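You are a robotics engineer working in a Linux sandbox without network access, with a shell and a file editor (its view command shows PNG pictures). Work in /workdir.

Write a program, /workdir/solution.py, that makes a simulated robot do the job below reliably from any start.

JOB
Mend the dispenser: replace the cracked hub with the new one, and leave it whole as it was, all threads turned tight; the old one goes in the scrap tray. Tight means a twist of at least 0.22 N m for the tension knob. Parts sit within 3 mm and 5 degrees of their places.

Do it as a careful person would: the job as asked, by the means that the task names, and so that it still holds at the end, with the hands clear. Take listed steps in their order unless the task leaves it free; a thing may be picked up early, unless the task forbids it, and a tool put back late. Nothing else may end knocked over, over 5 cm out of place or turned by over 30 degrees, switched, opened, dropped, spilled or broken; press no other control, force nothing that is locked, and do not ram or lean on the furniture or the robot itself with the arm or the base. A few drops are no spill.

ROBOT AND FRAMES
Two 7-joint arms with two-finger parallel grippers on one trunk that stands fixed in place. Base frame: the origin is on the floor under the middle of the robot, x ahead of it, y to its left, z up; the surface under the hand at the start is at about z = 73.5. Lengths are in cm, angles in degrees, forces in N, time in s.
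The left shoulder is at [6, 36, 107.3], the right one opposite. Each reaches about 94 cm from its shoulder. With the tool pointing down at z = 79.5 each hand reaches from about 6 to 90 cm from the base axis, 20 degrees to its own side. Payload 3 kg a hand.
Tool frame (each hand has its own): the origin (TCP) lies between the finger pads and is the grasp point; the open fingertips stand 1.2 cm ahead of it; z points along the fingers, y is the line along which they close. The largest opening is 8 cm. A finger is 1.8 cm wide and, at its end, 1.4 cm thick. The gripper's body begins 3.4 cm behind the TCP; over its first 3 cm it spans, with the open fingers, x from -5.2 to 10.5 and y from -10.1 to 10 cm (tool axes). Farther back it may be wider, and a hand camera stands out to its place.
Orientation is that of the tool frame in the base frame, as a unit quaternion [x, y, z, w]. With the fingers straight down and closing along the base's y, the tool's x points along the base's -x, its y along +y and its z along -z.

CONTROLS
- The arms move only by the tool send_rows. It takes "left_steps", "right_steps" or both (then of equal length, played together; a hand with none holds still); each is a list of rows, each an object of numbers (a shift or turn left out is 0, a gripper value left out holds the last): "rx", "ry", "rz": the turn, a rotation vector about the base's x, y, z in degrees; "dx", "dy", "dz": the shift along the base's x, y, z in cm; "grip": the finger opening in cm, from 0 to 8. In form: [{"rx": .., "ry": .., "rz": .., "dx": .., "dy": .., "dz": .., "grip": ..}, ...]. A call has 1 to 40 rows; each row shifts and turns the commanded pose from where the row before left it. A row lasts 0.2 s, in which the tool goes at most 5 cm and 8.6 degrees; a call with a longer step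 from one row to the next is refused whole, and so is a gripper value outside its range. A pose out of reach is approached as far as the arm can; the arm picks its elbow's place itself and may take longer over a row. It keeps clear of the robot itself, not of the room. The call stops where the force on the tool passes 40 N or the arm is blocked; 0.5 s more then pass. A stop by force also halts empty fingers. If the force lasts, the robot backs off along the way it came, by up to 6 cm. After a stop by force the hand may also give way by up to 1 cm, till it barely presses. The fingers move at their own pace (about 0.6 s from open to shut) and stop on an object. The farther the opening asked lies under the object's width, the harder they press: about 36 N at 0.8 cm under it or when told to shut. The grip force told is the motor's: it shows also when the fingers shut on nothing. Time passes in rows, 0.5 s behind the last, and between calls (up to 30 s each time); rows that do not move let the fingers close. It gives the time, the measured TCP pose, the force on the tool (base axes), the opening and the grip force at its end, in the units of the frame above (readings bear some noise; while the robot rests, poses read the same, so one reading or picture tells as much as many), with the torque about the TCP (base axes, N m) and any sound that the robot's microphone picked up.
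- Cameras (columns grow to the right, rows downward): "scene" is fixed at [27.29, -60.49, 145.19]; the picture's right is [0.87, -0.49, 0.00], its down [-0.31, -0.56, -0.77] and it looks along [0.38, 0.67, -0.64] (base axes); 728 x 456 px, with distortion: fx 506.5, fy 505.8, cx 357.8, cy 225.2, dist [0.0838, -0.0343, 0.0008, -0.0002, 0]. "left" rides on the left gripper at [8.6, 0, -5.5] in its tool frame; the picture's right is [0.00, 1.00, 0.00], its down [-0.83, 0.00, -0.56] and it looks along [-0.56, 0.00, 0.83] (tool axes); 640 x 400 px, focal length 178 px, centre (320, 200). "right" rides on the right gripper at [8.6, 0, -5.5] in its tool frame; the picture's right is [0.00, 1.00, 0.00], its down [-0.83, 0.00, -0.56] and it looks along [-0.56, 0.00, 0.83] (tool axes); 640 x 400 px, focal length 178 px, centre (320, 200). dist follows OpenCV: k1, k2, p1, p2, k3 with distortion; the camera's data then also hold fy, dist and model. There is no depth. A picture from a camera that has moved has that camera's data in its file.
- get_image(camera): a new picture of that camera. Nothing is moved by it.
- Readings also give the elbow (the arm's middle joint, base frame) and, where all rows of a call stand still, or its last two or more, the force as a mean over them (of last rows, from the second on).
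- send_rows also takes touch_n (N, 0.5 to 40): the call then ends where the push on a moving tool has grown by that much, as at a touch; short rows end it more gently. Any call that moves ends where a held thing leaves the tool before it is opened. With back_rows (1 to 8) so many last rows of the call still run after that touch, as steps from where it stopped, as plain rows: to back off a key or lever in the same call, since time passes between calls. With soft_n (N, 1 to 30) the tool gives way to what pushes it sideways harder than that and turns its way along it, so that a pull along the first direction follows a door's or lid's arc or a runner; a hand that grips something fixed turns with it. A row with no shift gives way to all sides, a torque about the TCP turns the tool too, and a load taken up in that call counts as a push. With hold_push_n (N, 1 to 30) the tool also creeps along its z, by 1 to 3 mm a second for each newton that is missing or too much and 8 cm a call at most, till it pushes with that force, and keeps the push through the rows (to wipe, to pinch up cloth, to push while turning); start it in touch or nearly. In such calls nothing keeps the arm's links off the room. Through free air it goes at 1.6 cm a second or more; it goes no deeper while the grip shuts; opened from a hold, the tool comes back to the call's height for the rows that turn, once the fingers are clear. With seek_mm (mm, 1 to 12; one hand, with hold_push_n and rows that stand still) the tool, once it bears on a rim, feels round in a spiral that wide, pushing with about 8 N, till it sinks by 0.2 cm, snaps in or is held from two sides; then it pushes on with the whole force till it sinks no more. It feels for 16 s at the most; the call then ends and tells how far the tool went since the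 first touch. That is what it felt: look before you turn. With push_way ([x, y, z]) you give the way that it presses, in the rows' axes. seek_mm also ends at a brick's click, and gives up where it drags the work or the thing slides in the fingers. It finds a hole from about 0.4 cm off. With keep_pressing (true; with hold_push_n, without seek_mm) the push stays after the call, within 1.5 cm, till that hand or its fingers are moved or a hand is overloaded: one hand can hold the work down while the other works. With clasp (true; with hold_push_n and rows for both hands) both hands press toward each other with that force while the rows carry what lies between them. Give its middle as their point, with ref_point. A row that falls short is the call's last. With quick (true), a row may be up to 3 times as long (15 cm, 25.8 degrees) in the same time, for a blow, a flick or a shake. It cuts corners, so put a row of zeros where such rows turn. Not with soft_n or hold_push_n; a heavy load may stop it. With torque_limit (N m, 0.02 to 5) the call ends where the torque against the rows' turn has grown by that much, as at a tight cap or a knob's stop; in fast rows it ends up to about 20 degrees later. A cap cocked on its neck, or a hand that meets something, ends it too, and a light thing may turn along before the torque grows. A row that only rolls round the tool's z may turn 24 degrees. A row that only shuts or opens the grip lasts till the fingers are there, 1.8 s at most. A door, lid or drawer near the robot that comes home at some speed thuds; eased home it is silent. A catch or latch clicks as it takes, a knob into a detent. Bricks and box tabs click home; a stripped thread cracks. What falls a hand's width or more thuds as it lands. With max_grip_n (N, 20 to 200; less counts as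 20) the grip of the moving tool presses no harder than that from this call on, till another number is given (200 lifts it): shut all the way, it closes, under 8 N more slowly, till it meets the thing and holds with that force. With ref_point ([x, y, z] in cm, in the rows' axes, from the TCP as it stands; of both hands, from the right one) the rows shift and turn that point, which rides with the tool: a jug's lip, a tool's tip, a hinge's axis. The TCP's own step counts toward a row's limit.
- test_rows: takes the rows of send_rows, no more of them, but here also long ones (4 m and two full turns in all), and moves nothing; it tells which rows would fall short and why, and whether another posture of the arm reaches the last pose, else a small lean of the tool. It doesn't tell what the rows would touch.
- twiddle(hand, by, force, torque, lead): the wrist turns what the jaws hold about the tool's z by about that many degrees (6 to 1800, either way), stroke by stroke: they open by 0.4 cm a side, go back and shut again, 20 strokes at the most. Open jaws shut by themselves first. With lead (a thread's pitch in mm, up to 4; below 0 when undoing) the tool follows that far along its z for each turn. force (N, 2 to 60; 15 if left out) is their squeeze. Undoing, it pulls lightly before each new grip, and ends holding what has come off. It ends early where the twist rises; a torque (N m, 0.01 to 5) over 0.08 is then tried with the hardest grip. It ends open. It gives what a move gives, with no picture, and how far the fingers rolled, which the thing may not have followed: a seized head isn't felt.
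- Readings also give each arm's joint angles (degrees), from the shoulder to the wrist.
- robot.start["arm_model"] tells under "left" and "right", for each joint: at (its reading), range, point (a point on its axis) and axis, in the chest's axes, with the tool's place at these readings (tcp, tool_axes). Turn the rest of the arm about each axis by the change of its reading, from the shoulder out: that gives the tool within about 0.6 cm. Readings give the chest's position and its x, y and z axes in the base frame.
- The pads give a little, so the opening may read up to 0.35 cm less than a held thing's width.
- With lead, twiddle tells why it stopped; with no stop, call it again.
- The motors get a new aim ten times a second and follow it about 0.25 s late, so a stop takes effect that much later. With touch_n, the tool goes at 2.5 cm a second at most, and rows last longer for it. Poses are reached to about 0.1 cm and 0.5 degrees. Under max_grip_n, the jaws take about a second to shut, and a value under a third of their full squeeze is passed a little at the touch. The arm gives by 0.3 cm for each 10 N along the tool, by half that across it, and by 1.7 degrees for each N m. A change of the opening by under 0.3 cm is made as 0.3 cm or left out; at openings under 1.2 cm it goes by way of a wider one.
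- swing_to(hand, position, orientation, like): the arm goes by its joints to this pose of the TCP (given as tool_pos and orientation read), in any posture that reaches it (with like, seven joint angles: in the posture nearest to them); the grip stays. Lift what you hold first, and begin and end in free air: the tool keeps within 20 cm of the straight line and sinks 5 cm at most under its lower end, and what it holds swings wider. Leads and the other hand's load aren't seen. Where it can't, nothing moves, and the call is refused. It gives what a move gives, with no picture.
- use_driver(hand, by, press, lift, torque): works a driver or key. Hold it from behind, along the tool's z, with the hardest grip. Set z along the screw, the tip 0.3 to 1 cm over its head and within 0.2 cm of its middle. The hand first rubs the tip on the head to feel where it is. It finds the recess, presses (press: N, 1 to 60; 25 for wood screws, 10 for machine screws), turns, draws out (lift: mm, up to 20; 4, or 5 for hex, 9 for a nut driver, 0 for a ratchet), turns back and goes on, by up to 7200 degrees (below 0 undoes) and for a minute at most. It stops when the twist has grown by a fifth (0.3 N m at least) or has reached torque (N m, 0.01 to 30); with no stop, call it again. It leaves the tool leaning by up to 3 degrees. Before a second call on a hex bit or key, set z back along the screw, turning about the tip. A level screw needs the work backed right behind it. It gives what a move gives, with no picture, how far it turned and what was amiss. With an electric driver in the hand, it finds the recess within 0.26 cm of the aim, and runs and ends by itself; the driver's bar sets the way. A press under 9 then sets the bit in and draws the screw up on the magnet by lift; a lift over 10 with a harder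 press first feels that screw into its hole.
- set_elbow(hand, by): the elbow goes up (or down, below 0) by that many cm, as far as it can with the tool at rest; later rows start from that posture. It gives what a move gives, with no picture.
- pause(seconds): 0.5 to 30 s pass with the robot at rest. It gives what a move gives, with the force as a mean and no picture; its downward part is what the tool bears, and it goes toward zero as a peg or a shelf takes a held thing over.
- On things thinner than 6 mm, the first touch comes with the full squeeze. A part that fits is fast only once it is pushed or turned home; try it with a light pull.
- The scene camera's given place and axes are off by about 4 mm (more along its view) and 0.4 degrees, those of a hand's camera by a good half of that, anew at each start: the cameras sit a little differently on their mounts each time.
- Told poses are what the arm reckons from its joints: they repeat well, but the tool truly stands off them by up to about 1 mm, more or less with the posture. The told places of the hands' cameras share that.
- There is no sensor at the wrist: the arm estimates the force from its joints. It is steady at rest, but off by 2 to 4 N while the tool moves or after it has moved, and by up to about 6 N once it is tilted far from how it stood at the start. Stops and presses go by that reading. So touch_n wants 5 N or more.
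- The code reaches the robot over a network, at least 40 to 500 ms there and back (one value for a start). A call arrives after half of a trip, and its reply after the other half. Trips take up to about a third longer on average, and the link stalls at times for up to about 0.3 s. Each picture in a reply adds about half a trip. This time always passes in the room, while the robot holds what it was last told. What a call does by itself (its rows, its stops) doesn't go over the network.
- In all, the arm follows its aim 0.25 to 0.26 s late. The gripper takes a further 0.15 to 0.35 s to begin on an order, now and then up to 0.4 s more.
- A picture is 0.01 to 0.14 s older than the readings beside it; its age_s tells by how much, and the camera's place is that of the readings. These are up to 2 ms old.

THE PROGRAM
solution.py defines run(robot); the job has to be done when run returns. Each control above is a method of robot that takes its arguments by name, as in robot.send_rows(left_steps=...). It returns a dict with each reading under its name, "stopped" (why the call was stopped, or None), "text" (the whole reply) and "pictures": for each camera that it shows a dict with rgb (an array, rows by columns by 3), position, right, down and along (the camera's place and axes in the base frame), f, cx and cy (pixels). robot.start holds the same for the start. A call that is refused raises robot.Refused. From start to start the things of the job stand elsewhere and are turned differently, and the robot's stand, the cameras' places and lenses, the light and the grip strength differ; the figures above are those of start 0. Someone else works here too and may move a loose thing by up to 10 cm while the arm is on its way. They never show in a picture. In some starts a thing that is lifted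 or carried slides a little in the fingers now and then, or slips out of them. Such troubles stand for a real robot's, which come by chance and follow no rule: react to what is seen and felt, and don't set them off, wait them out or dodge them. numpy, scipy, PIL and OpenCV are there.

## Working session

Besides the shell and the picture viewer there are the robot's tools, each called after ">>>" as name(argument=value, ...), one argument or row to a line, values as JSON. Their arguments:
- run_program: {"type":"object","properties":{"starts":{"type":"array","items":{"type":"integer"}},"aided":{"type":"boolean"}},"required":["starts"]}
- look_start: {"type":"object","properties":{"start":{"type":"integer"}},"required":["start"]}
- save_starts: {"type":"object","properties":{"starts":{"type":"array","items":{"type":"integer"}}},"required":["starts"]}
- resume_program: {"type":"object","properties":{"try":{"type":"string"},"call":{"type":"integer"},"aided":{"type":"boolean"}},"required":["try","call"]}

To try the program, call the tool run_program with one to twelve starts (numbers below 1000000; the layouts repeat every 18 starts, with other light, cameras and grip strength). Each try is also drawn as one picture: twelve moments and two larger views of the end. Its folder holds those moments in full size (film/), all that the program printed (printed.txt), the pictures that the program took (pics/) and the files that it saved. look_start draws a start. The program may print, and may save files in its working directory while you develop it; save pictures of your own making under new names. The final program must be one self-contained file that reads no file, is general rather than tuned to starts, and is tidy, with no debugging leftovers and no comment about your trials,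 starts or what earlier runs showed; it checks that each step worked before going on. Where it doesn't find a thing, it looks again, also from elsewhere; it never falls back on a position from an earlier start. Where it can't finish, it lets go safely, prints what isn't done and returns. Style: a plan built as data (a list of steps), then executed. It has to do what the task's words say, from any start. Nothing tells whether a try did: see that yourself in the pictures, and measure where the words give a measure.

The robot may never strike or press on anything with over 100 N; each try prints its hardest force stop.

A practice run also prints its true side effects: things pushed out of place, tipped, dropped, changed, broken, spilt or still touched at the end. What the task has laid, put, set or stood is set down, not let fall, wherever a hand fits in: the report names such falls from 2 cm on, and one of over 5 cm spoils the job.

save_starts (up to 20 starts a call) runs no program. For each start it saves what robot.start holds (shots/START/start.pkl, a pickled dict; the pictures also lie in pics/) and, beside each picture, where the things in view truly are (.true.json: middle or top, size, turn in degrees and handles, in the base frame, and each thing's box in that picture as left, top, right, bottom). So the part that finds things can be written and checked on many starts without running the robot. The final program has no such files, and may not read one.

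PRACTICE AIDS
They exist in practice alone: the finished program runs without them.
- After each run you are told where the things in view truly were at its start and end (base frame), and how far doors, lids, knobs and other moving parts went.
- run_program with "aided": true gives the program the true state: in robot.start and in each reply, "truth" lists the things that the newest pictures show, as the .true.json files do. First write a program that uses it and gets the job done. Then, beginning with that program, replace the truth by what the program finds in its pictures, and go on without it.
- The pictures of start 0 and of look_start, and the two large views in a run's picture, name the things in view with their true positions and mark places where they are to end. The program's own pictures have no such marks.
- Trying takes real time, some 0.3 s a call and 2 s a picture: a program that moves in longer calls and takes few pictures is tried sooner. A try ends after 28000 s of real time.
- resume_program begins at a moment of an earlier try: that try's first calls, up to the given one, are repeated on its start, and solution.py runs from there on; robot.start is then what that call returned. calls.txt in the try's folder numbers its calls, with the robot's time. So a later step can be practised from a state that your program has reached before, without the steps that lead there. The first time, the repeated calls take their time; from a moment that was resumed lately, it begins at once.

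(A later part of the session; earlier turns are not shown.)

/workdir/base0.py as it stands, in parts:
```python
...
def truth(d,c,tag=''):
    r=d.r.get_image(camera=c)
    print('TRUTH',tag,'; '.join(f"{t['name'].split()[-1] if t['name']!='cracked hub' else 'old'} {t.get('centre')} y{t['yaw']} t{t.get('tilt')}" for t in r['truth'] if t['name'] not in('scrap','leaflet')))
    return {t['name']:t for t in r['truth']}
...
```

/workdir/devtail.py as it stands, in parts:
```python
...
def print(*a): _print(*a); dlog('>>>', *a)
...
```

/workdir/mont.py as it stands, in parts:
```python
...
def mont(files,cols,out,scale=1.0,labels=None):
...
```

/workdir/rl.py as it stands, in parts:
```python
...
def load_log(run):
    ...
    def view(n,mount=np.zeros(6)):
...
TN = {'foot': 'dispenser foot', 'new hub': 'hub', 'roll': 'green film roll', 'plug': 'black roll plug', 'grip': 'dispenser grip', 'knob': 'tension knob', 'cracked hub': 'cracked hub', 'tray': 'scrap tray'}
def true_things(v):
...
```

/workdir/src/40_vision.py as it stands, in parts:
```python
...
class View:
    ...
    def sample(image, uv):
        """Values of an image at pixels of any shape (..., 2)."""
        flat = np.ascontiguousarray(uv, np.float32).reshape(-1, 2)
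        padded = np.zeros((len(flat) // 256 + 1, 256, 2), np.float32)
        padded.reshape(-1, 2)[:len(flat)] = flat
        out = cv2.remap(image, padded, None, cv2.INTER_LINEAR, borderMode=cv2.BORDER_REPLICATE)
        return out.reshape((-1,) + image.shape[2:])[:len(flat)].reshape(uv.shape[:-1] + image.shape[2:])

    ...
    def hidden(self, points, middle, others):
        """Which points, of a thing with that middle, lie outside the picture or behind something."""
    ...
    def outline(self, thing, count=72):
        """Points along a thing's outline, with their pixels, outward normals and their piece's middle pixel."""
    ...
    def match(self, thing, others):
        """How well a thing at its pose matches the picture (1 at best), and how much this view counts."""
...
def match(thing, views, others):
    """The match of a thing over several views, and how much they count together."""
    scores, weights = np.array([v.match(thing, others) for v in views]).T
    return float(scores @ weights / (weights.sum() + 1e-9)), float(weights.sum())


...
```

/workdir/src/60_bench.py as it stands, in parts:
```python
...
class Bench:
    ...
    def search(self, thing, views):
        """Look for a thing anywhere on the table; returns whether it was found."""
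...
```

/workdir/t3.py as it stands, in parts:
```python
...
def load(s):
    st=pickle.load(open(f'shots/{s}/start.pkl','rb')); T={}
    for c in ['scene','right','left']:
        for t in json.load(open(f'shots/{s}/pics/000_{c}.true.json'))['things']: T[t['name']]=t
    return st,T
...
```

```bash
cd /workdir; echo ==5; grep 'choose\|plan_put.*cracked' runs/013_start5/dev.txt | cut -c1-150 | head -50; echo ==11; grep -B14 -A16 'slipped' runs/013_start11/dev.txt | cut -c1-210
```

```text
==5
   choose [0.8s] knob->table left cost 0.06 az 165 Grasp(angle=0, height=2.3, ahead=0, width=4.1)
   choose [2.0s] grip->table left cost 0.06 az 165 Grasp(angle=0, height=6.2, ahead=0, width=3.35)
   choose [2.1s] roll->table left cost 0.13 az 45 Grasp(angle=78, height=6.4, ahead=0.3, width=5.3)
   plan_put [0.1s] cracked hub->tray none
   plan_put [0.1s] cracked hub->tray none
   plan_put [0.2s] cracked hub->tray none
   plan_put [0.4s] cracked hub->table cost 0.87 az 45 spot [62.  -7.  75.4] tilt 9
   plan_put [0.5s] cracked hub->table cost 0.89 az 60 spot [59.  -7.  75.4] tilt 9
   plan_put [0.5s] cracked hub->table cost 0.87 az 30 spot [62.  -7.  75.4] tilt 9
   choose [2.7s] cracked hub->table left cost 0.15 az 45 Grasp(angle=67, height=2.55, ahead=0.45, width=3.55)
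   plan_put [0.8s] cracked hub->table cost 0.87 az 45 spot [62.  -7.  75.4] tilt 9
   plan_put [0.2s] cracked hub->tray none
   plan_put [0.2s] cracked hub->tray none
   plan_put [0.2s] cracked hub->tray none
   plan_put [0.2s] cracked hub->tray none
   plan_put [0.1s] cracked hub->tray none
   plan_put [0.2s] cracked hub->tray none
   plan_put [0.1s] cracked hub->tray none
   plan_put [0.1s] cracked hub->tray none
   plan_put [0.2s] cracked hub->tray none
   plan_put [0.2s] cracked hub->tray none
   plan_put [0.2s] cracked hub->tray none
   plan_put [0.2s] cracked hub->tray none
   plan_put [0.2s] cracked hub->tray none
   plan_put [0.2s] cracked hub->tray none
   plan_put [0.2s] cracked hub->tray none
   plan_put [0.2s] cracked hub->tray none
   plan_put [0.4s] cracked hub->table cost 1.01 az -135 spot [ 50.  -28.   75.4] tilt 9
   plan_put [0.5s] cracked hub->table cost 0.55 az 120 spot [ 50.  -28.   75.4] tilt 9
   plan_put [0.4s] cracked hub->table cost 1.11 az 150 spot [ 50. -28.  75.] tilt 0
   plan_put [0.4s] cracked hub->table cost 0.55 az 105 spot [ 50.  -28.   75.4] tilt 9
   plan_put [0.4s] cracked hub->table cost 0.41 az 120 spot [ 50. -28.  75.] tilt 0
   choose [6.5s] cracked hub->table left cost 0.10 az 120 Grasp(angle=np.float64(-11.999999983326319), height=2.55, ahead=0.2, width=3.55)
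   plan_put [0.9s] cracked hub->table cost 0.41 az 120 spot [ 50. -28.  75.] tilt 0
   plan_put [0.2s] cracked hub->tray none
   plan_put [0.2s] cracked hub->tray none
   plan_put [0.2s] cracked hub->tray none
   plan_put [0.2s] cracked hub->tray none
   plan_put [0.2s] cracked hub->tray none
   plan_put [0.2s] cracked hub->tray none
   plan_put [0.2s] cracked hub->tray none
   plan_put [0.2s] cracked hub->tray none
   plan_put [0.3s] cracked hub->tray none
   plan_put [0.3s] cracked hub->tray none
   plan_put [0.3s] cracked hub->tray none
   plan_put [0.2s] cracked hub->tray none
   plan_put [0.2s] cracked hub->tray none
   plan_put [0.2s] cracked hub->tray none
   plan_put [0.3s] cracked hub->tray none
   plan_put [0.2s] cracked hub->tray none
==11
#26 t58 send_rows l 10 {'touch_n': 9} -> [69.19, 9.96, 96.12] F[0.2, -0.1, 1.4] Mz0.04 w7.6 
#27 t61 send_rows l 7 {'touch_n': 7} -> [69.23, 10.01, 94.55] F[0.8, -0.2, 3.1] Mz0.13 w7.6 
#28 t62 send_rows l 1 {} -> [69.25, 10.05, 94.57] F[0.7, -0.3, 2.9] Mz0.0 w4.19 
#29 t126 twiddle l 0 {'by': -1000, 'torque': 0.8, 'lead': -1.5} -> [69.2, 10.08, 95.03] F[0.8, -0.8, -1.1] Mz-0.17 w6.4 fingers rolled: -820.0 / strokes: 6
#30 t188 twiddle l 0 {'by': -1000, 'torque': 0.8, 'lead': -1.5} -> [69.19, 10.03, 95.43] F[0.0, -1.3, 0.0] Mz-0.13 w6.38 fingers rolled: -720.0 / strokes: 5
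#31 t219 twiddle l 0 {'by': -1000, 'torque': 0.8, 'lead': -1.5} -> [69.17, 10.03, 96.02] F[0.4, 0.4, -1.3] Mz-0.2 w4.19 fingers rolled: -360.0 / strokes: 3 / stopped: it has come off its thread and is still hel
#32 t220 send_rows l 1 {} -> [69.17, 10.03, 96.01] F[0.4, 0.4, -1.3] Mz-0.19 w4.19 
#33 t222 send_rows l 3 {'touch_n': 14} -> [69.17, 10.05, 97.41] F[0.1, 0.0, -1.5] Mz-0.22 w4.19 
#34 t225 send_rows l 13 {} -> [69.16, 10.05, 97.41] F[0.2, 0.2, -0.6] Mz-0.03 w4.19 
   measure_load [0.0s] #35 True in hand [ 0.02 -0.03  2.44] axis [0.1 1. ] knob [69.13 10.03 96.3 ] tilt 1.0 err [0.03 0.03 0.  ] ttilt 2
   plan_put [1.0s] knob->table cost 0.41 az 165 spot [50.  20.  74.9] tilt 0
#36 t232 send_rows l 25 {} -> [50.1, 19.9, 80.96] F[0.2, -1.5, -0.9] Mz0.09 w4.19 
   measure_load [0.1s] #38 True in hand [ 0.03 -0.04  2.43] axis [0.2 1.5] knob [50.02 19.9  79.85] tilt 0.6 err [0.02 0.   0.05] ttilt 1
#39 t235 send_rows l 9 {'touch_n': 7} -> [50.07, 19.95, 77.58] F[0.4, -0.9, 1.1] Mz0.16 w2.21 stopped in row 8 (left hand): the held thing left the tool; the commanded pose is now the measured one
>>> While trying to undo the knob and put it aside: the knob has slipped out of the jaws.
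#40 t237 send_rows l 1 {} -> [50.07, 19.98, 77.62] F[0.3, -0.8, 1.0] Mz0.14 w7.95 
#41 t240 send_rows l 15 {} -> [50.03, 19.83, 106.54] F[0.2, -1.8, -1.1] Mz-0.16 w7.95 
   search [1.4s] #44 True knob [50.14 20.24 74.86] tilt 0.0 err [-0.06  0.04  0.06] ttilt 0
>>> Done: undo the knob and put it aside.
   plan_put [0.4s] grip->table cost 0.35 az 165 spot [50.   2.  77.2] tilt 0
   choose [1.0s] grip->table left cost 0.06 az 165 Grasp(angle=0, height=6.2, ahead=0, width=3.35)
#45 t246 swing_to l 0 {} -> [69.24, 9.96, 106.43] F[0.2, -0.9, 1.0] Mz-0.19 w7.95 
   confirm [0.0s] #47 True m[0.87 1.39] foot [69.14 10.01 83.3 ] tilt 0.0 err [-0.06  0.01  0.  ] ttilt 0
#48 t249 send_rows l 4 {} -> [69.03, 10.05, 97.04] F[0.6, -0.6, 0.6] Mz-0.21 w6.85 
   confirm [0.0s] #49 True m[0.93 1.21] foot [69.16 10.   83.3 ] tilt 0.0 err [-0.04 -0.    0.  ] ttilt 0
#50 t252 send_rows l 10 {'touch_n': 9} -> [69.14, 10.05, 92.49] F[0.0, -0.2, 1.4] Mz0.01 w6.85 
#51 t254 send_rows l 6 {'touch_n': 7} -> [69.16, 10.05, 91.07] F[1.2, -1.1, 1.5] Mz0.15 w6.85 
#52 t256 send_rows l 1 {} -> [69.17, 10.04, 91.08] F[1.1, -1.1, 1.5] Mz0.14 w3.33 
#53 t261 send_rows l 21 {'touch_n': 14} -> [69.19, 10.05, 101.36] F[0.2, 0.2, 0.8] Mz-0.14 w3.33 
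   measure_load [0.0s] #54 True in hand [-0.13  0.02  6.24] axis [-0.3 -0.2] grip [69.28  9.98 98.83] tilt 0.4 err [ 0.08 -0.02  0.03] ttilt 0
   plan_put [0.9s] grip->table cost 0.36 az 165 spot [50.   2.  77.2] tilt 0
```

```bash
cd /workdir; echo ==11; grep -B7 -A60 'new hub is not where' runs/013_start11/dev.txt | grep -v 'plan_put' | cut -c1-330 | head -75 | awk '{ if ($0 ~ /touch_n/) next; print }'; echo == 12; grep -B8 -A8 'roll is not where' runs/013_start12/dev.txt | grep -v plan_put | cut -c1-200
```

```text
==11
   choose [5.4s] new hub->table left cost 0.66 az 165 Grasp(angle=np.float64(-24.00000013067131), height=2.55, ahead=0.2, width=3.55)
#101 t374 send_rows l 13 {} -> [65.91, -10.61, 106.46] F[0.3, -1.5, -0.1] Mz-0.25 w5.57 
#102 t377 swing_to l 0 {} -> [77.29, -5.77, 106.44] F[-0.2, 0.9, 0.7] Mz-0.21 w5.57 
   confirm [0.0s] #104 True m[1.   1.51] new hub [79.68 -6.46 75.  ] tilt 0.0 err [-0.02  0.04  0.  ] ttilt 0
#105 t380 send_rows l 10 {} -> [77.25, -5.88, 81.82] F[0.2, -1.2, 1.5] Mz-0.03 w7.07 
   confirm [0.0s] #106 True m[1. 2.] new hub [ 80.8 -12.4  75. ] tilt 0.0 err [0.  0.1 0. ] ttilt 0
>>> While trying to fit the new hub: the new hub is not where it was.
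#107 t382 send_rows l 1 {} -> [77.25, -5.85, 81.81] F[0.3, -1.1, 1.0] Mz-0.06 w7.97 
#108 t386 send_rows l 13 {} -> [77.22, -5.81, 106.51] F[-0.7, 0.0, 0.8] Mz-0.25 w7.97 
   choose [3.9s] new hub->table right cost 0.20 az -15 Grasp(angle=np.float64(14.999999972907148), height=2.55, ahead=0.2, width=3.55)
#109 t393 swing_to l 0 {} -> [37.95, 56.0, 106.51] F[0.1, 0.2, 0.6] Mz-0.1 w7.97 
#110 t397 swing_to r 0 {} -> [79.25, -11.98, 106.55] F[-0.1, -1.2, -0.7] Mz0.21 w8.0 
   confirm [0.0s] #112 True m[1.   2.43] new hub [ 81.38 -14.19  75.  ] tilt 0.0 err [0.28 0.01 0.  ] ttilt 0
>>> The new hub has been moved.
>>> While trying to fit the new hub: things are no longer where the move was planned for.
#113 t398 send_rows r 1 {} -> [79.24, -12.02, 106.54] F[-0.1, -1.0, -0.6] Mz0.21 w8.0 
   choose [5.0s] new hub->table right cost 0.16 az -15 Grasp(angle=np.float64(14.9999999307706), height=2.55, ahead=0.2, width=3.55)
#114 t404 swing_to r 0 {} -> [79.75, -13.71, 106.47] F[-1.2, -0.3, 0.5] Mz0.05 w8.0 
   confirm [0.0s] #116 True m[1.   1.11] new hub [ 81.4 -14.2  75. ] tilt 0.0 err [ 0.3 -0.   0. ] ttilt 0
#117 t408 send_rows r 10 {} -> [79.9, -13.74, 82.09] F[-2.3, 0.0, 1.2] Mz0.08 w7.01 
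   confirm [0.0s] #118 True m[1. 2.] new hub [ 81.23 -14.29  75.  ] tilt 0.0 err [ 0.13 -0.09  0.  ] ttilt 0
#121 t415 send_rows r 1 {} -> [81.2, -14.27, 76.28] F[-2.1, -0.5, 1.1] Mz0.06 w3.57 
#122 t416 send_rows r 5 {} -> [81.17, -14.3, 81.23] F[-1.1, -0.4, -1.5] Mz0.07 w3.57 
   measure_load [0.0s] #123 True in hand [-0.73  0.07  2.74] axis [14.1  0.2] new hub [ 81.16 -14.39  79.98] tilt 0.8 err [ 0.06 -0.09 -0.02] ttilt 0
#124 t424 send_rows r 25 {} -> [44.34, -16.03, 81.71] F[-1.1, -1.1, -0.7] Mz0.04 w3.57 
   measure_load [0.0s] #126 True in hand [-0.73  0.07  2.76] axis [13.6  0.3] new hub [ 44.1  -16.04  80.43] tilt 8.3 err [ 0.   -0.04 -0.07] ttilt 10
   lower [0.0s] -0.55
#129 t432 send_rows r 1 {} -> [44.28, -16.0, 76.21] F[-0.7, 1.4, 0.2] Mz0.05 w5.57 
#130 t434 send_rows r 5 {} -> [43.79, -15.9, 82.17] F[0.1, -1.4, -0.5] Mz0.1 w5.57 
   confirm [0.0s] #131 True m[1. 2.] new hub [ 44.22 -16.01  75.  ] tilt 0.0 err [ 0.12 -0.11 -0.  ] ttilt 0
   choose [1.3s] new hub->rod left cost 0.16 az 30 Grasp(angle=67, height=2.55, ahead=0.45, width=3.55)
#132 t439 send_rows r 13 {} -> [43.74, -15.87, 106.52] F[0.2, -0.5, 0.1] Mz0.08 w5.57 
#133 t441 swing_to r 0 {} -> [37.99, -56.01, 106.52] F[-0.9, -1.1, 0.6] Mz0.04 w5.57 
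#134 t444 swing_to l 0 {} -> [39.05, -19.04, 106.5] F[0.2, 1.1, 0.4] Mz-0.32 w7.97 
   confirm [0.0s] #136 True m[1.   1.08] new hub [ 44.04 -15.92  75.  ] tilt 0.0 err [-0.06 -0.02 -0.  ] ttilt 0
#137 t447 send_rows l 11 {} -> [39.03, -18.95, 100.47] F[1.4, 0.8, 0.9] Mz-0.19 w7.07 left hand out of reach, approached as far as the arm can: row 3 (row 3: the arm would meet the other arm; short by 1.5 cm and 0.0 degrees)
>>> While trying to fit the new hub: the left arm fell short of its aim.
#138 t448 send_rows l 1 {} -> [39.06, -18.93, 100.42] F[0.8, 0.4, 0.3] Mz-0.3 w7.97 
#139 t450 send_rows l 6 {} -> [39.06, -18.94, 106.53] F[1.2, 0.5, 0.8] Mz-0.32 w7.97 
   choose [1.3s] new hub->rod left cost 0.16 az 30 Grasp(angle=67, height=2.55, ahead=0.45, width=3.55)
== 12
#124 t410 send_rows l 5 {} -> [62.63, 14.0, 80.7] F[-2.4, 1.1, -1.3] Mz0.15 w5.41 
   confirm [0.0s] #125 True m[0.72 1.3 ] foot [64.16  8.31 83.3 ] tilt 0.0 err [-0.04  0.01  0.  ] ttilt 0
>>> Done: fit the new hub.
   choose [0.4s] roll->rod left cost 0.11 az -90 Grasp(angle=78, height=6.4, ahead=0.3, width=5.3)
#126 t414 send_rows l 14 {} -> [62.59, 14.05, 106.54] F[-0.5, 0.5, -3.5] Mz-0.03 w5.41 
#127 t416 swing_to l 0 {} -> [46.95, 38.13, 106.53] F[-1.3, 3.2, -2.7] Mz-0.03 w5.41 
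   confirm [0.0s] #129 False m[0.37 1.2 ] plug [46.93 31.98 80.6 ] tilt 0.0 err [-0.07 -0.02 -0.  ] ttilt 0
>>> While trying to fit the roll: the roll is not where it was.
#130 t418 send_rows l 1 {} -> [46.96, 38.11, 106.52] F[-1.1, 3.1, -2.6] Mz-0.03 w7.99 
   search [0.4s] #133 False roll
#134 t422 swing_to l 0 {} -> [58.01, 19.98, 110.51] F[1.7, 1.1, 1.0] Mz-0.1 w7.99 
   search [0.4s] #136 False roll
#137 t427 swing_to l 0 {} -> [38.02, 55.96, 106.49] F[-1.0, 0.2, 0.4] Mz-0.04 w7.99 
#138 t430 swing_to r 0 {} -> [58.01, -15.01, 110.51] F[0.9, -2.1, -2.8] Mz-0.06 w7.99 
   search [0.7s] #140 True roll [46.85 32.96 77.3 ] tilt 0.0 err [-0.05  1.06 -0.  ] ttilt 0
   choose [0.4s] roll->rod left cost 0.11 az -90 Grasp(angle=78, height=6.4, ahead=0.3, width=5.3)
#141 t436 swing_to r 0 {} -> [37.97, -61.99, 106.57] F[0.1, -2.7, -2.2] Mz0.15 w7.99 
#142 t440 swing_to l 0 {} -> [46.82, 39.09, 106.52] F[-1.7, 3.0, -1.1] Mz0.11 w7.99 
   confirm [0.0s] #144 False m[0.33 1.21] plug [46.85 32.96 80.6 ] tilt 0.0 err [-0.15  0.96 -0.  ] ttilt 0
>>> While trying to fit the roll: the roll is not where it was.
#145 t441 send_rows l 1 {} -> [46.8, 39.09, 106.52] F[-1.8, 3.1, -1.2] Mz0.12 w7.99 
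   search [0.4s] #148 False roll
#149 t445 swing_to l 0 {} -> [58.01, 20.12, 110.55] F[0.1, 0.1, 0.5] Mz-0.16 w7.99 
   search [0.3s] #151 False roll
#152 t450 swing_to l 0 {} -> [37.99, 55.98, 106.51] F[1.4, 1.6, 1.6] Mz-0.02 w7.99 
#153 t454 swing_to r 0 {} -> [58.02, -14.98, 110.47] F[1.2, 0.4, -2.0] Mz0.1 w7.99 
   search [0.7s] #155 True roll [46.86 32.98 77.3 ] tilt 0.0 err [-0.04  1.08 -0.  ] ttilt 0
```

```bash
cd /workdir; cat rl.py dev.py tplan.py; python3 rl.py runs/013_start9 "[92,95,100]" 3 0.8; cp v/z.png v/z9.png; python3 rl.py runs/013_start7 "[84,85,94,95,100,122]" 3 0.7
```

```text
# load a run's log: views with hand state
from dev import *
def load_log(run):
    L=pickle.load(open(f'runs/{run}/log.pkl','rb')); st=L[0][2]
    arms={h:Arm(st['arm_model'][h],np.array(st['chest position']),st['chest axes']) for h in('left','right')}
    out={};last=st
    for n,(name,kw,r) in enumerate(L):
        if name=='get_image':
            c=kw['camera']; out[n]=(c,r,last)
        else: last=r
    def view(n,mount=np.zeros(6)):
        c,r,last=out[n]; p=dict(r['pictures'][c]); p['rgb']=cv2.imdecode(p['rgb'],1)
        S=[];F=np.zeros((0,4)); tool=None
        for h in arms:
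            P=Pose(last[h+'_tool_pos'],Rotation.from_quat(last[h+'_orientation']).as_matrix()); w=last[h+'_gripper_width']
            if h==c:
                tool=camera_pose(p).outer(Hand.CAMERA.inner(Pose(np.zeros(3),np.eye(3)))); F=tool.place(finger_spheres(w))
            else: S+=[arms[h].body(last[h+'_joint angles'])[0],P.place(hand_spheres(w))]
        v=View(p,c,np.vstack(S),mount,F); v.tool=tool; v.truth={t['name']:t for t in r.get('truth',[])}; v.n=n; v.q=last.get(c+'_joint angles'); v.w=last.get(c+'_gripper_width')
        return v
    return out,view
TN = {'foot': 'dispenser foot', 'new hub': 'hub', 'roll': 'green film roll', 'plug': 'black roll plug', 'grip': 'dispenser grip', 'knob': 'tension knob', 'cracked hub': 'cracked hub', 'tray': 'scrap tray'}
def true_things(v):
    X=make_things(); out={}
    for n,k in TN.items():
        t=v.truth.get(k)
        if t and 'centre' in t:
            x=X[n]; x.axes=turn(UP*np.radians(t['yaw'])) if n=='tray' else np.eye(3); x.position=np.array(t['centre'])-UP*(9.8 if n=='foot' else x.height/2)
            if n in('foot','tray'): x.position[2]=TABLE
            out[n]=x
    return out
if __name__=='__main__':
    from mont import mont
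    out,view=load_log(sys.argv[1]); ns=eval(sys.argv[2])
    mont([np.ascontiguousarray(view(n).rgb[...,::-1].astype(np.uint8)) for n in ns],int(sys.argv[3]) if len(sys.argv)>3 else 3,'v/z.png',float(sys.argv[4]) if len(sys.argv)>4 else 0.7,ns)
import pickle,json,time,glob,sys
exec(''.join(open(f).read() for f in sorted(glob.glob('/workdir/src/[1-9]*.py'))))
from t3 import load
def views_of(st):
    S=[]
    for h in('left','right'):
        a=Arm(st['arm_model'][h],np.array(st['chest position']),st['chest axes']); q=st[h+'_joint angles']
        S+= [a.body(q)[0],a.pose(q)[0].place(hand_spheres(8))]
    return [View(p,c,np.vstack(S)) for c,p in st['pictures'].items()]
def draw(view,things,others=()):
    im=np.ascontiguousarray(view.rgb[...,::-1].astype(np.uint8))
    for t in things:
        if t is None: continue
        P,uv,n,_=view.outline(t,200 if t.radius>6 else 60)
        for u in uv[view.inside(uv)]: im[int(round(u[1])),int(round(u[0]))]=(255,0,255)
    return im
# offline planning test with true places, no robot
from dev import *
class Fake:
    def __init__(s,st): s.start=st
for s in eval(sys.argv[1]):
    st,T=load(s); t0=time.time(); job=Job(Fake(st)); b=job.bench; job.park=lambda h:None
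    job.survey(); out=[f'{s} main {job.main.side} spots {len(job.spots)}']
    for name, ignored in (("cracked hub", b.stack()[1:]), ("new hub", [])):
        pl = Planner(b, job.main, b.things[name], ignored)
        for pick in (pl.picks(True) or pl.picks(False))[:1]: job.keep_free(name, pick.pose)
    for step in PLAN[2:-1]:
        name,goal=step.arguments; part=b.things[name]
        for k in range(3):
            if b.bearer(part).place==goal: break
            t1=time.time()
            try: pick,place=job.choose(part,goal)
            except Trouble as e: out.append(f'   FAIL {e}'); break
            pl=Planner(b,pick.hand,part)
            put=job.plan_put(pick.hand,part,place,pick.q_lifted,pl.lifted(pick.pose),pick.pose.inner(part.pose),pick.grasp.width)
            out.append(f'{name[:5]}>{place} {pick.hand.side[0]} {pick.cost:.1f}+{put.cost:.1f} az{pick.pose.azimuth:.0f}>{put.route[-1].azimuth:.0f}'+(f' {put.spot.middle[:2].round().astype(int)} t{put.spot.tilt:.0f}' if place!='rod' else ''))
            part.adopt(part.resting(put.spot.middle) if place!='rod' else put.spot); part.place=place; b.restack()
            if name!='cracked hub': job.lanes.pop(name,None)
            if place=='table': job.keep_free(name,put.route[-1])
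    print(' | '.join(out),'%.0fs'%(time.time()-t0),flush=True)Traceback (most recent call last):
  File "/workdir/rl.py", line 34, in <module>
    out,view=load_log(sys.argv[1]); ns=eval(sys.argv[2])
             ~~~~~~~~^^^^^^^^^^^^^
  File "/workdir/rl.py", line 4, in load_log
    L=pickle.load(open(f'runs/{run}/log.pkl','rb')); st=L[0][2]
                  ~~~~^^^^^^^^^^^^^^^^^^^^^^^^^^^^
FileNotFoundError: [Errno 2] No such file or directory: 'runs/runs/013_start9/log.pkl'
Traceback (most recent call last):
  File "/workdir/rl.py", line 34, in <module>
    out,view=load_log(sys.argv[1]); ns=eval(sys.argv[2])
             ~~~~~~~~^^^^^^^^^^^^^
  File "/workdir/rl.py", line 4, in load_log
    L=pickle.load(open(f'runs/{run}/log.pkl','rb')); st=L[0][2]
                  ~~~~^^^^^^^^^^^^^^^^^^^^^^^^^^^^
FileNotFoundError: [Errno 2] No such file or directory: 'runs/runs/013_start7/log.pkl'
```

```bash
cd /workdir; cat > mm.py <<'E'
# montage over several runs: mm.py "[(run,n),...]" cols scale
from rl import *
from mont import mont
items=eval(sys.argv[1]); cache={}
ims=[]
for r,n in items:
    if r not in cache: cache[r]=load_log(r)[1]
    im=np.ascontiguousarray(cache[r](n).rgb[...,::-1].astype(np.uint8)); ims.append(cv2.resize(im,(640,345)) if im.shape[1]!=640 else im)
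mont(ims,int(sys.argv[2]),'v/z.png',float(sys.argv[3]),[f'{r[-2:]}#{n}' for r,n in items])
E
cat mont.py; python3 mm.py "[('013_start9',n) for n in (92,94,100)]+[('013_start7',n) for n in (84,85,94,100)]+[('013_start12',n) for n in (128,143)]" 3 0.75
```

```text
import sys,cv2,numpy as np
def mont(files,cols,out,scale=1.0,labels=None):
    ims=[cv2.imread(f) if isinstance(f,str) else f for f in files]
    ims=[cv2.resize(i,None,fx=scale,fy=scale,interpolation=cv2.INTER_CUBIC if scale>1 else cv2.INTER_AREA) for i in ims]
    h=max(i.shape[0] for i in ims);w=max(i.shape[1] for i in ims)
    rows=(len(ims)+cols-1)//cols
    M=np.zeros((rows*h,cols*w,3),np.uint8)
    for k,i in enumerate(ims):
        r,c=divmod(k,cols);M[r*h:r*h+i.shape[0],c*w:c*w+i.shape[1]]=i
        cv2.putText(M,str(labels[k] if labels else k),(c*w+4,r*h+18),0,0.6,(0,255,255),2)
    cv2.imwrite(out,M)
```

View /workdir/v/z.png

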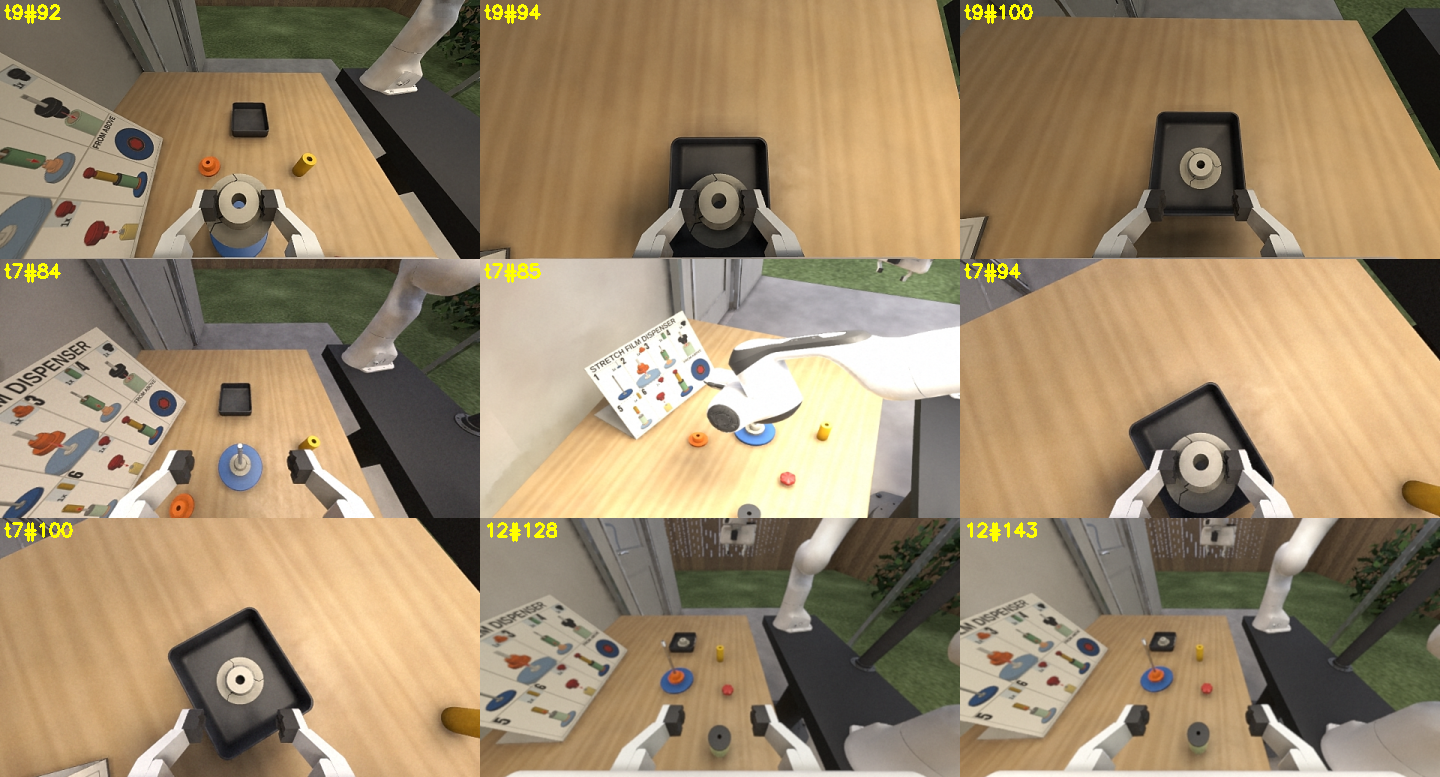

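```bash
cd /workdir; cat > t11.py <<'E'
# tone statistics of the things at their true poses
from rl import *
import collections
rows=[]
for run in sorted(glob.glob('runs/013_start*')):
    run=run[5:]; out,view=load_log(run)
    for n in out:
        v=view(n); T=true_things(v)
        T={k:t for k,t in T.items() if abs(v.truth[TN[k]].get('tilt',0) or 0)<4}
        for k,t in T.items():
            others=[o for o in T.values() if o is not t]
            sc,wt=v.match(t,others)
            if wt<0.25: continue
            pts,uv,nor,mid=v.outline(t,36); seen=~v.hidden(pts,t.middle,others)
            px=np.array([mid[seen]+(uv[seen]-mid[seen])*q for q in (0.55,0.8)]).reshape(-1,2)
            tone=v.sample(v.tone,px); rgb=v.sample(v.rgb,px)
            rows.append((run,n,v.camera,k,sc,wt,t.position[2],tone,rgb))
pickle.dump(rows,open('v/tones.pkl','wb'))
E
time python3 t11.py; cat > t12.py <<'E'
import pickle,numpy as np
rows=pickle.load(open('v/tones.pkl','rb'))
for k in ('foot','tray','new hub','cracked hub','roll','plug','grip','knob'):
  for cam in ('hand','scene'):
    R=[r for r in rows if r[3]==k and (r[2]=='scene')==(cam=='scene')]
    if not R: continue
    sc=np.array([r[4] for r in R]); M=np.array([np.median(r[7],0) for r in R])
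    print(k,cam,len(R),'score pct1,5,25,50',np.percentile(sc,[1,5,25,50]).round(2),'u',np.percentile(M[:,0],[2,50,98]).round(2),'v',np.percentile(M[:,1],[2,50,98]).round(2),'w',np.percentile(M[:,2],[2,50,98]).round(2),'v-u',np.percentile(M[:,1]-M[:,0],[2,50,98]).round(2))
E
python3 t12.py
```

```text
foot hand 428 score pct1,5,25,50 [0.6  0.7  0.82 0.88] u [-0.61 -0.48 -0.36] v [0.56 0.67 0.74] w [-0.47 -0.32 -0.09] v-u [0.92 1.15 1.34]
foot scene 186 score pct1,5,25,50 [0.6  0.7  0.78 0.86] u [-0.64 -0.55 -0.39] v [0.54 0.7  0.76] w [-0.56 -0.36 -0.21] v-u [1.   1.25 1.39]
tray hand 302 score pct1,5,25,50 [0.62 0.73 0.89 0.97] u [-0.17 -0.15 -0.1 ] v [0.22 0.28 0.32] w [-1.21 -1.   -0.68] v-u [0.32 0.43 0.48]
tray scene 106 score pct1,5,25,50 [0.69 0.75 0.86 0.91] u [-0.17 -0.16  0.03] v [0.23 0.3  0.32] w [-1.21 -1.03 -0.67] v-u [0.23 0.46 0.49]
new hub hand 416 score pct1,5,25,50 [0.   0.02 0.8  0.98] u [-0.43  0.46  0.52] v [-0.65 -0.43  0.29] w [-0.73 -0.38 -0.05] v-u [-1.14 -0.9   0.7 ]
new hub scene 164 score pct1,5,25,50 [0.   0.19 0.79 0.85] u [-0.39  0.45  0.49] v [-0.59 -0.43  0.12] w [-0.6  -0.38 -0.15] v-u [-1.08 -0.86  0.49]
cracked hub hand 381 score pct1,5,25,50 [0.17 0.28 0.44 0.7 ] u [-0.46 -0.13 -0.11] v [0.16 0.2  0.3 ] w [-0.85 -0.09  0.12] v-u [0.29 0.34 0.73]
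cracked hub scene 119 score pct1,5,25,50 [0.05 0.23 0.62 0.8 ] u [-0.43 -0.14 -0.05] v [0.11 0.21 0.31] w [-0.42 -0.11  0.1 ] v-u [0.31 0.35 0.58]
roll hand 196 score pct1,5,25,50 [0.14 0.19 0.44 0.79] u [-0.43 -0.36 -0.18] v [-0.07  0.07  0.3 ] w [-0.89 -0.29 -0.07] v-u [0.2  0.45 0.73]
roll scene 138 score pct1,5,25,50 [0.09 0.72 0.81 0.88] u [-0.39 -0.36 -0.18] v [-0.07  0.03  0.1 ] w [-0.37 -0.27 -0.07] v-u [0.26 0.38 0.46]
plug hand 355 score pct1,5,25,50 [0.11 0.25 0.51 0.65] u [-0.31 -0.15  0.02] v [-0.23  0.25  0.31] w [-1.04 -0.81 -0.32] v-u [-0.25  0.38  0.48]
plug scene 148 score pct1,5,25,50 [0.04 0.22 0.41 0.61] u [-0.19 -0.15  0.02] v [-0.39  0.14  0.31] w [-1.04 -0.72 -0.32] v-u [-0.4   0.29  0.47]
grip hand 349 score pct1,5,25,50 [0.65 0.78 0.87 0.94] u [0.02 0.06 0.13] v [-1.14 -0.94 -0.67] w [-0.72 -0.45 -0.19] v-u [-1.24 -1.   -0.72]
grip scene 139 score pct1,5,25,50 [0.51 0.57 0.75 0.86] u [0.03 0.06 0.18] v [-1.09 -0.91 -0.59] w [-0.68 -0.45 -0.23] v-u [-1.19 -0.97 -0.64]
knob hand 310 score pct1,5,25,50 [0.44 0.7  0.88 0.95] u [0.46 0.7  0.84] v [0.04 0.17 0.22] w [-1.03 -0.57 -0.2 ] v-u [-0.7  -0.55 -0.34]
knob scene 132 score pct1,5,25,50 [0.32 0.42 0.67 0.81] u [0.21 0.7  0.78] v [0.03 0.12 0.2 ] w [-0.82 -0.43 -0.16] v-u [-0.67 -0.58 -0.07]
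real	0m41.967s
user	0m40.001s
sys	0m0.710s
```

```bash
cd /workdir; cat > t13.py <<'E'
import re,sys,glob,numpy as np
# in-hand changes between measurements within one hold, and errors
for f in sorted(glob.glob(sys.argv[1]+'*/dev.txt')):
    last=None; out=[]; retry=0
    for l in open(f):
        if 'choose' in l: last=None
        m=re.search(r'measure_load \S+ #(\d+) (\w+) in hand \[(.*?)\] axis \[(.*?)\] (.*?) \[',l)
        if m:
            p=np.array(m[3].split(),float); a=np.array(m[4].split(),float)
            e=re.search(r'err \[(.*?)\]',l); e=np.array(e[1].split(),float) if e else np.zeros(3)
            if m[2]=='False': out.append(f'#{m[1]} {m[5]} False')
            elif last is not None and (np.abs(p-last[0]).max()>0.2 or np.abs(a-last[1]).max()>2.5): out.append(f'#{m[1]} {m[5]} d{(p-last[0]).round(2)} a{(a-last[1]).round(1)} err{e}')
            elif np.abs(e).max()>0.25: out.append(f'#{m[1]} {m[5]} ERR{e}')
            last=(p,a)
        m=re.search(r'lower \S+ (\S+)',l)
        if m and abs(float(m[1]))>0.2: out.append('lower '+m[1])
    print(f.split('/')[1],'; '.join(out))
E
python3 t13.py runs/013; grep -h 'twiddle.*0.33' runs/013_start*/dev.txt | sed 's/.*-> //' | cut -c1-150 | sed 's/F\[.*\] Mz/Mz/; s/stopped: the twist at the wrist rose to the torque asked for/TORQUE/' | head -30; grep -i -h 'knob' runs/013_start{2,3,4}/*.txt | grep -i 'N m\|went\|turn' | grep -v '^#' | head; ls runs/013_start2
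```

```text
013_start10 lower -0.85
013_start11 #95 cracked hub d[-1.43 -0.11  1.88] a[11.1  0.2] err[ 0.15 -0.38 -2.54]; lower -0.95; lower -0.55
013_start12 
013_start13 
013_start2 
013_start3 lower -0.21; #138 plug d[-0.03 -0.03  0.6 ] a[-2.5  0.1] err[-0.08  0.   -0.21]; #140 plug d[ 0.06 -0.01 -0.53] a[2.7 0.1] err[-0.08  0.09  0.01]; #165 grip d[-0.08 -0.01 -0.04] a[ 6.4 -0.1] err[-0.24 -0.04  0.08]; #167 grip d[0.06 0.   0.1 ] a[-6.8  0.1] err[ 0.13  0.08 -0.02]
013_start4 #164 grip d[-0.2  -0.01  0.2 ] a[5.3 0.1] err[-0.    0.05 -0.16]; #178 grip d[ 0.04  0.01 -0.04] a[-3.  -0.2] err[-0.05  0.   -0.06]
013_start5 #114 cracked hub d[-0.1   0.04  0.77] a[-8.2  0. ] err[ 0.23 -0.54 -0.65]; lower -0.35; #150 cracked hub ERR[-0.13 -0.12  0.28]; #153 cracked hub ERR[-0.17 -0.13  0.31]; lower 0.27; #169 cracked hub ERR[-0.15 -0.03  0.27]; #172 cracked hub ERR[-0.15 -0.12  0.27]; lower 0.27; #188 cracked hub ERR[-0.25  0.02  0.3 ]; #191 cracked hub ERR[-0.19  0.03  0.32]; lower 0.26; #207 cracked hub ERR[-0.22 -0.03  0.32]; #210 cracked hub ERR[-0.26 -0.02  0.34]; lower 0.29; #227 cracked hub ERR[-0.2   0.04  0.27]; #230 cracked hub ERR[-0.26  0.06  0.32]; lower 0.29
013_start6 #158 plug d[-0.02  0.02  0.42] a[-1.6  0. ] err[-0.01 -0.1  -0.08]; #160 plug d[ 0.06 -0.01 -0.28] a[1.2 0.1] err[ 0.   -0.02  0.04]
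013_start7 #95 cracked hub False
013_start8 #95 cracked hub d[-1.34 -0.04  1.85] a[10.4 -0.1] err[ 0.02 -0.42 -2.44]; lower -0.92
013_start9 #95 cracked hub d[-1.54 -0.16  1.92] a[10.9  0.1] err[ 0.18 -0.31 -2.62]; lower -0.95
[60.33, 8.01, 95.82] Mz0.11 w4.1 fingers rolled: -360.0 / strokes: 3 / stopped: it has come off its thread and is still held
[60.3, 8.04, 94.9] Mz0.2 w6.4 fingers rolled: 900.0 / strokes: 6
[60.31, 8.05, 94.6] Mz0.13 w6.38 fingers rolled: 836.0 / strokes: 7 / TORQUE
[60.3, 8.05, 94.59] Mz-0.14 w6.35 fingers rolled: 0.0 / strokes: 2 / TORQUE
[64.14, 8.32, 95.17] Mz0.03 w6.34 fingers rolled: 900.0 / strokes: 6
[64.19, 8.3, 94.83] Mz-0.04 w6.34 fingers rolled: 900.0 / strokes: 6
[64.18, 8.29, 94.86] Mz-0.04 w6.27 fingers rolled: 156.0 / strokes: 3 / TORQUE
[64.21, 8.32, 94.87] Mz0.04 w6.17 fingers rolled: 1.0 / strokes: 2 / TORQUE
[63.74, 6.64, 94.99] Mz0.2 w6.41 fingers rolled: 900.0 / strokes: 6
[63.65, 6.61, 94.58] Mz0.16 w6.41 fingers rolled: 825.0 / strokes: 7 / TORQUE
[63.65, 6.62, 94.59] Mz0.07 w6.41 fingers rolled: 1.0 / strokes: 2 / TORQUE
[73.99, 25.23, 94.91] Mz0.07 w6.19 fingers rolled: 900.0 / strokes: 6
[73.97, 25.26, 94.56] Mz0.01 w6.19 fingers rolled: 827.0 / strokes: 7 / stopped: the twist at the wrist rose to the torque asked fo
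[73.98, 25.3, 94.55] Mz0.05 w6.19 fingers rolled: 0.0 / strokes: 2 / TORQUE
[55.65, 17.15, 94.97] Mz0.17 w6.19 fingers rolled: 900.0 / strokes: 6
[55.69, 17.12, 94.61] Mz0.17 w6.2 fingers rolled: 828.0 / strokes: 7 / TORQUE
[55.7, 17.09, 94.57] Mz0.02 w6.2 fingers rolled: 1.0 / strokes: 2 / TORQUE
[72.23, 19.54, 95.04] Mz0.17 w6.3 fingers rolled: 900.0 / strokes: 6
[72.18, 19.45, 94.57] Mz0.07 w6.2 fingers rolled: 827.0 / strokes: 7 / TORQUE
[72.18, 19.41, 94.56] Mz0.04 w6.2 fingers rolled: 0.0 / strokes: 2 / TORQUE
[68.65, 19.53, 95.12] Mz0.12 w6.37 fingers rolled: 900.0 / strokes: 6
[68.65, 19.48, 94.9] Mz0.16 w6.37 fingers rolled: 833.0 / strokes: 7 / stopped: the twist at the wrist rose to the torque asked fo
[68.65, 19.48, 94.9] Mz0.06 w6.16 fingers rolled: 1.0 / strokes: 2 / TORQUE
calls.txt
dev.txt
film
film.png
log.pkl
pics
printed.txt
solution.py
```

```bash
cd /workdir; python3 mm.py "[('013_start5',n) for n in (4,6,85,)]" 3 0.75 2>&1 | tail -1; grep -n 'search\|tray' runs/013_start5/dev.txt | grep -v plan_put | head -8 | cut -c1-170; ls runs/013_start5/pics | head -12; python3 - <<'E'
import json,glob
for s in range(18):
    T=json.load(open(sorted(glob.glob(f'/workdir/shots/{s}/pics/*scene*.true.json'))[0]))
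    T=T if isinstance(T,list) else T.get('things',T)
    print(s,' '.join(f"{t['name'][:9]}({t.get('centre',t.get('top'))[0]:.0f},{t.get('centre',t.get('top'))[1]:.0f},y{t.get('yaw',0)})" for t in T if any(k in t['name'] for k in ('foot','tray','leaf','sheet','instr')) or t['name']=='hub'))
E
```

```text
KeyError: 4
1:   search [0.6s] #0 True leaflet [97.8   8.3  86.65] tilt 0.0
2:   search [0.2s] #0 True foot [80.21 32.22 83.3 ] tilt 0.0
3:   search [0.5s] #0 True tray [85.8  -7.39 75.25] tilt 0.0
4:   search [1.4s] #0 True new hub [79.42 13.17 75.  ] tilt 0.0
22:   confirm [0.1s] #18 True m[0.98 4.4 ] tray [85.73 -7.43 75.25] tilt 0.0
213:   choose [2.0s] cracked hub->tray right cost 0.06 az -180 Grasp(angle=np.float64(1.1137871069877292e-07), height=2.55, ahead=0.2, width=3.55)
244:   choose [2.2s] cracked hub->tray right cost 0.06 az 165 Grasp(angle=np.float64(1.0215399015578441e-07), height=2.55, ahead=0.2, width=3.55)
266:   choose [0.5s] cracked hub->tray right cost 0.05 az 150 Grasp(angle=np.float64(3.527063086039561e-08), height=2.55, ahead=0.2, width=3.55)
000_left.json
000_left.png
000_right.json
000_right.png
000_scene.json
000_scene.png
004_left.json
004_left.png
008_left.json
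008_left.png
013_left.json
013_left.png
0 dispenser(69,11,y-103.0) hub(59,-12,y144.0) scrap tra(61,-26,y-90.0)
1 dispenser(67,20,y-117.0) hub(75,4,y-174.0)
2 dispenser(64,7,y-17.0) hub(78,-8,y43.0) scrap tra(61,-21,y-90.0) leaflet(89,23,y-96.0)
3 dispenser(74,25,y-88.0) hub(61,12,y118.0) scrap tra(71,-16,y-90.0)
4 dispenser(56,17,y-76.0) hub(73,7,y-127.0) scrap tra(59,-6,y167.0)
5 dispenser(80,32,y-134.0) hub(80,13,y175.0) scrap tra(86,-7,y62.0)
6 dispenser(72,20,y-145.0) hub(76,-0,y-158.0) scrap tra(66,-16,y-90.0)
7 dispenser(64,13,y-104.0) hub(79,23,y151.0) scrap tra(66,-11,y-90.0)
8 dispenser(69,20,y-71.0) hub(79,-0,y38.0) scrap tra(71,-16,y-90.0)
9 dispenser(70,21,y-121.0) hub(78,7,y-13.0) scrap tra(66,-11,y-90.0)
10 dispenser(60,8,y-114.0) hub(69,-8,y84.0) scrap tra(56,-26,y-90.0)
11 dispenser(69,10,y-72.0) hub(80,-6,y-38.0) scrap tra(66,-16,y-90.0)
12 dispenser(64,8,y-99.0) hub(86,19,y138.0) scrap tra(66,-16,y-90.0)
13 dispenser(67,-2,y-73.0) hub(87,-10,y-88.0) scrap tra(71,-26,y-90.0)
14 dispenser(72,30,y-51.0) hub(69,12,y29.0) scrap tra(71,-6,y-90.0)
15 dispenser(70,19,y-84.0) hub(74,6,y96.0) scrap tra(71,-16,y-90.0)
16 dispenser(67,26,y-71.0) hub(73,6,y-6.0) scrap tra(61,-6,y-90.0)
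17 dispenser(58,6,y-84.0) hub(71,2,y49.0) scrap tra(65,-17,y21.0) leaflet(90,7,y-94.0)
```

```bash
cd /workdir; sed -n '210,243p' runs/013_start5/dev.txt | cut -c1-260 | grep -v 'touch_n' ; python3 mm.py "[('013_start5',n) for n in (94,95,)]" 2 0.9 2>&1 | tail -1; python3 - <<'E'
import sys; sys.path.insert(0,'/workdir')
from rl import *
out,view=load_log('013_start5'); print([ (n,out[n][0][0]) for n in out if 100<n<160])
E
```

```text
   plan_put [0.2s] cracked hub->tray none
   plan_put [0.2s] cracked hub->tray none
   plan_put [0.3s] cracked hub->tray cost 0.44 az -180 spot [85.7 -7.4 76.6] tilt 26
   choose [2.0s] cracked hub->tray right cost 0.06 az -180 Grasp(angle=np.float64(1.1137871069877292e-07), height=2.55, ahead=0.2, width=3.55)
#139 t438 send_rows l 13 {} -> [52.64, -11.61, 106.52] F[-0.7, 0.1, -0.2] Mz-0.02 w5.56 
#140 t440 swing_to l 0 {} -> [37.97, 56.05, 106.46] F[0.7, 0.3, 0.4] Mz0.24 w5.56 
#141 t444 swing_to r 0 {} -> [52.98, -12.94, 106.47] F[1.1, 0.4, 0.6] Mz-0.07 w8.01 
   confirm [0.0s] #143 True m[1.  1.2] cracked hub [ 53.   -13.09  75.  ] tilt 0.0 err [-0.1  -0.19  0.  ] ttilt 0
#144 t448 send_rows r 10 {} -> [53.05, -13.11, 82.27] F[-0.5, 0.2, -0.1] Mz0.0 w6.99 
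   confirm [0.0s] #145 True m[0.92 2.  ] cracked hub [ 53.07 -13.03  75.  ] tilt 0.0 err [-0.03 -0.13  0.  ] ttilt 0
#148 t455 send_rows r 1 {} -> [53.05, -13.04, 76.26] F[-0.5, 0.4, 1.4] Mz-0.02 w3.54 
#149 t456 send_rows r 5 {} -> [53.02, -13.05, 81.28] F[-0.8, -0.3, -1.2] Mz-0.03 w3.54 
   measure_load [0.0s] #150 True in hand [ 0.2  -0.18  2.4 ] axis [-0.8  0.2] cracked hub [ 52.87 -13.22  80.38] tilt 1.0 err [-0.13 -0.12  0.28] ttilt 0
   plan_put [0.2s] cracked hub->tray none
   plan_put [0.8s] cracked hub->table cost 0.18 az -180 spot [ 59. -22.  75.] tilt 0
#151 t461 send_rows r 12 {} -> [59.14, -21.78, 80.89] F[1.2, -1.4, 0.3] Mz-0.1 w3.54 
   measure_load [0.0s] #153 True in hand [ 0.2  -0.18  2.4 ] axis [-0.8  0.2] cracked hub [ 59.03 -21.93  80.01] tilt 0.2 err [-0.17 -0.13  0.31] ttilt 1
   lower [0.0s] 0.27
#156 t467 send_rows r 1 {} -> [59.19, -21.84, 76.17] F[0.9, 0.1, -0.5] Mz-0.04 w5.54 
#157 t469 send_rows r 6 {} -> [59.05, -21.91, 82.16] F[0.9, 1.3, 0.0] Mz0.02 w5.54 
   confirm [0.0s] #158 True m[0.93 2.  ] cracked hub [ 59.2  -22.02  75.  ] tilt 0.0 err [ 0.   -0.12  0.  ] ttilt 0
   plan_put [0.2s] cracked hub->tray none
   plan_put [0.2s] cracked hub->tray none
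   plan_put [0.2s] cracked hub->tray none
   plan_put [0.2s] cracked hub->tray none
   plan_put [0.2s] cracked hub->tray none
   plan_put [0.2s] cracked hub->tray none
   plan_put [0.2s] cracked hub->tray none
   plan_put [0.2s] cracked hub->tray none
   plan_put [0.3s] cracked hub->tray cost 0.49 az -165 spot [85.7 -7.4 76.6] tilt 26
[(103, 'l'), (104, 's'), (106, 'l'), (111, 'l'), (113, 'l'), (114, 's'), (119, 'l'), (122, 'l'), (123, 's'), (125, 'l'), (130, 'l'), (132, 'l'), (133, 's'), (138, 'l'), (142, 'r'), (143, 's'), (145, 'r'), (150, 'r'), (152, 'r'), (153, 's'), (158, 'r')]
```

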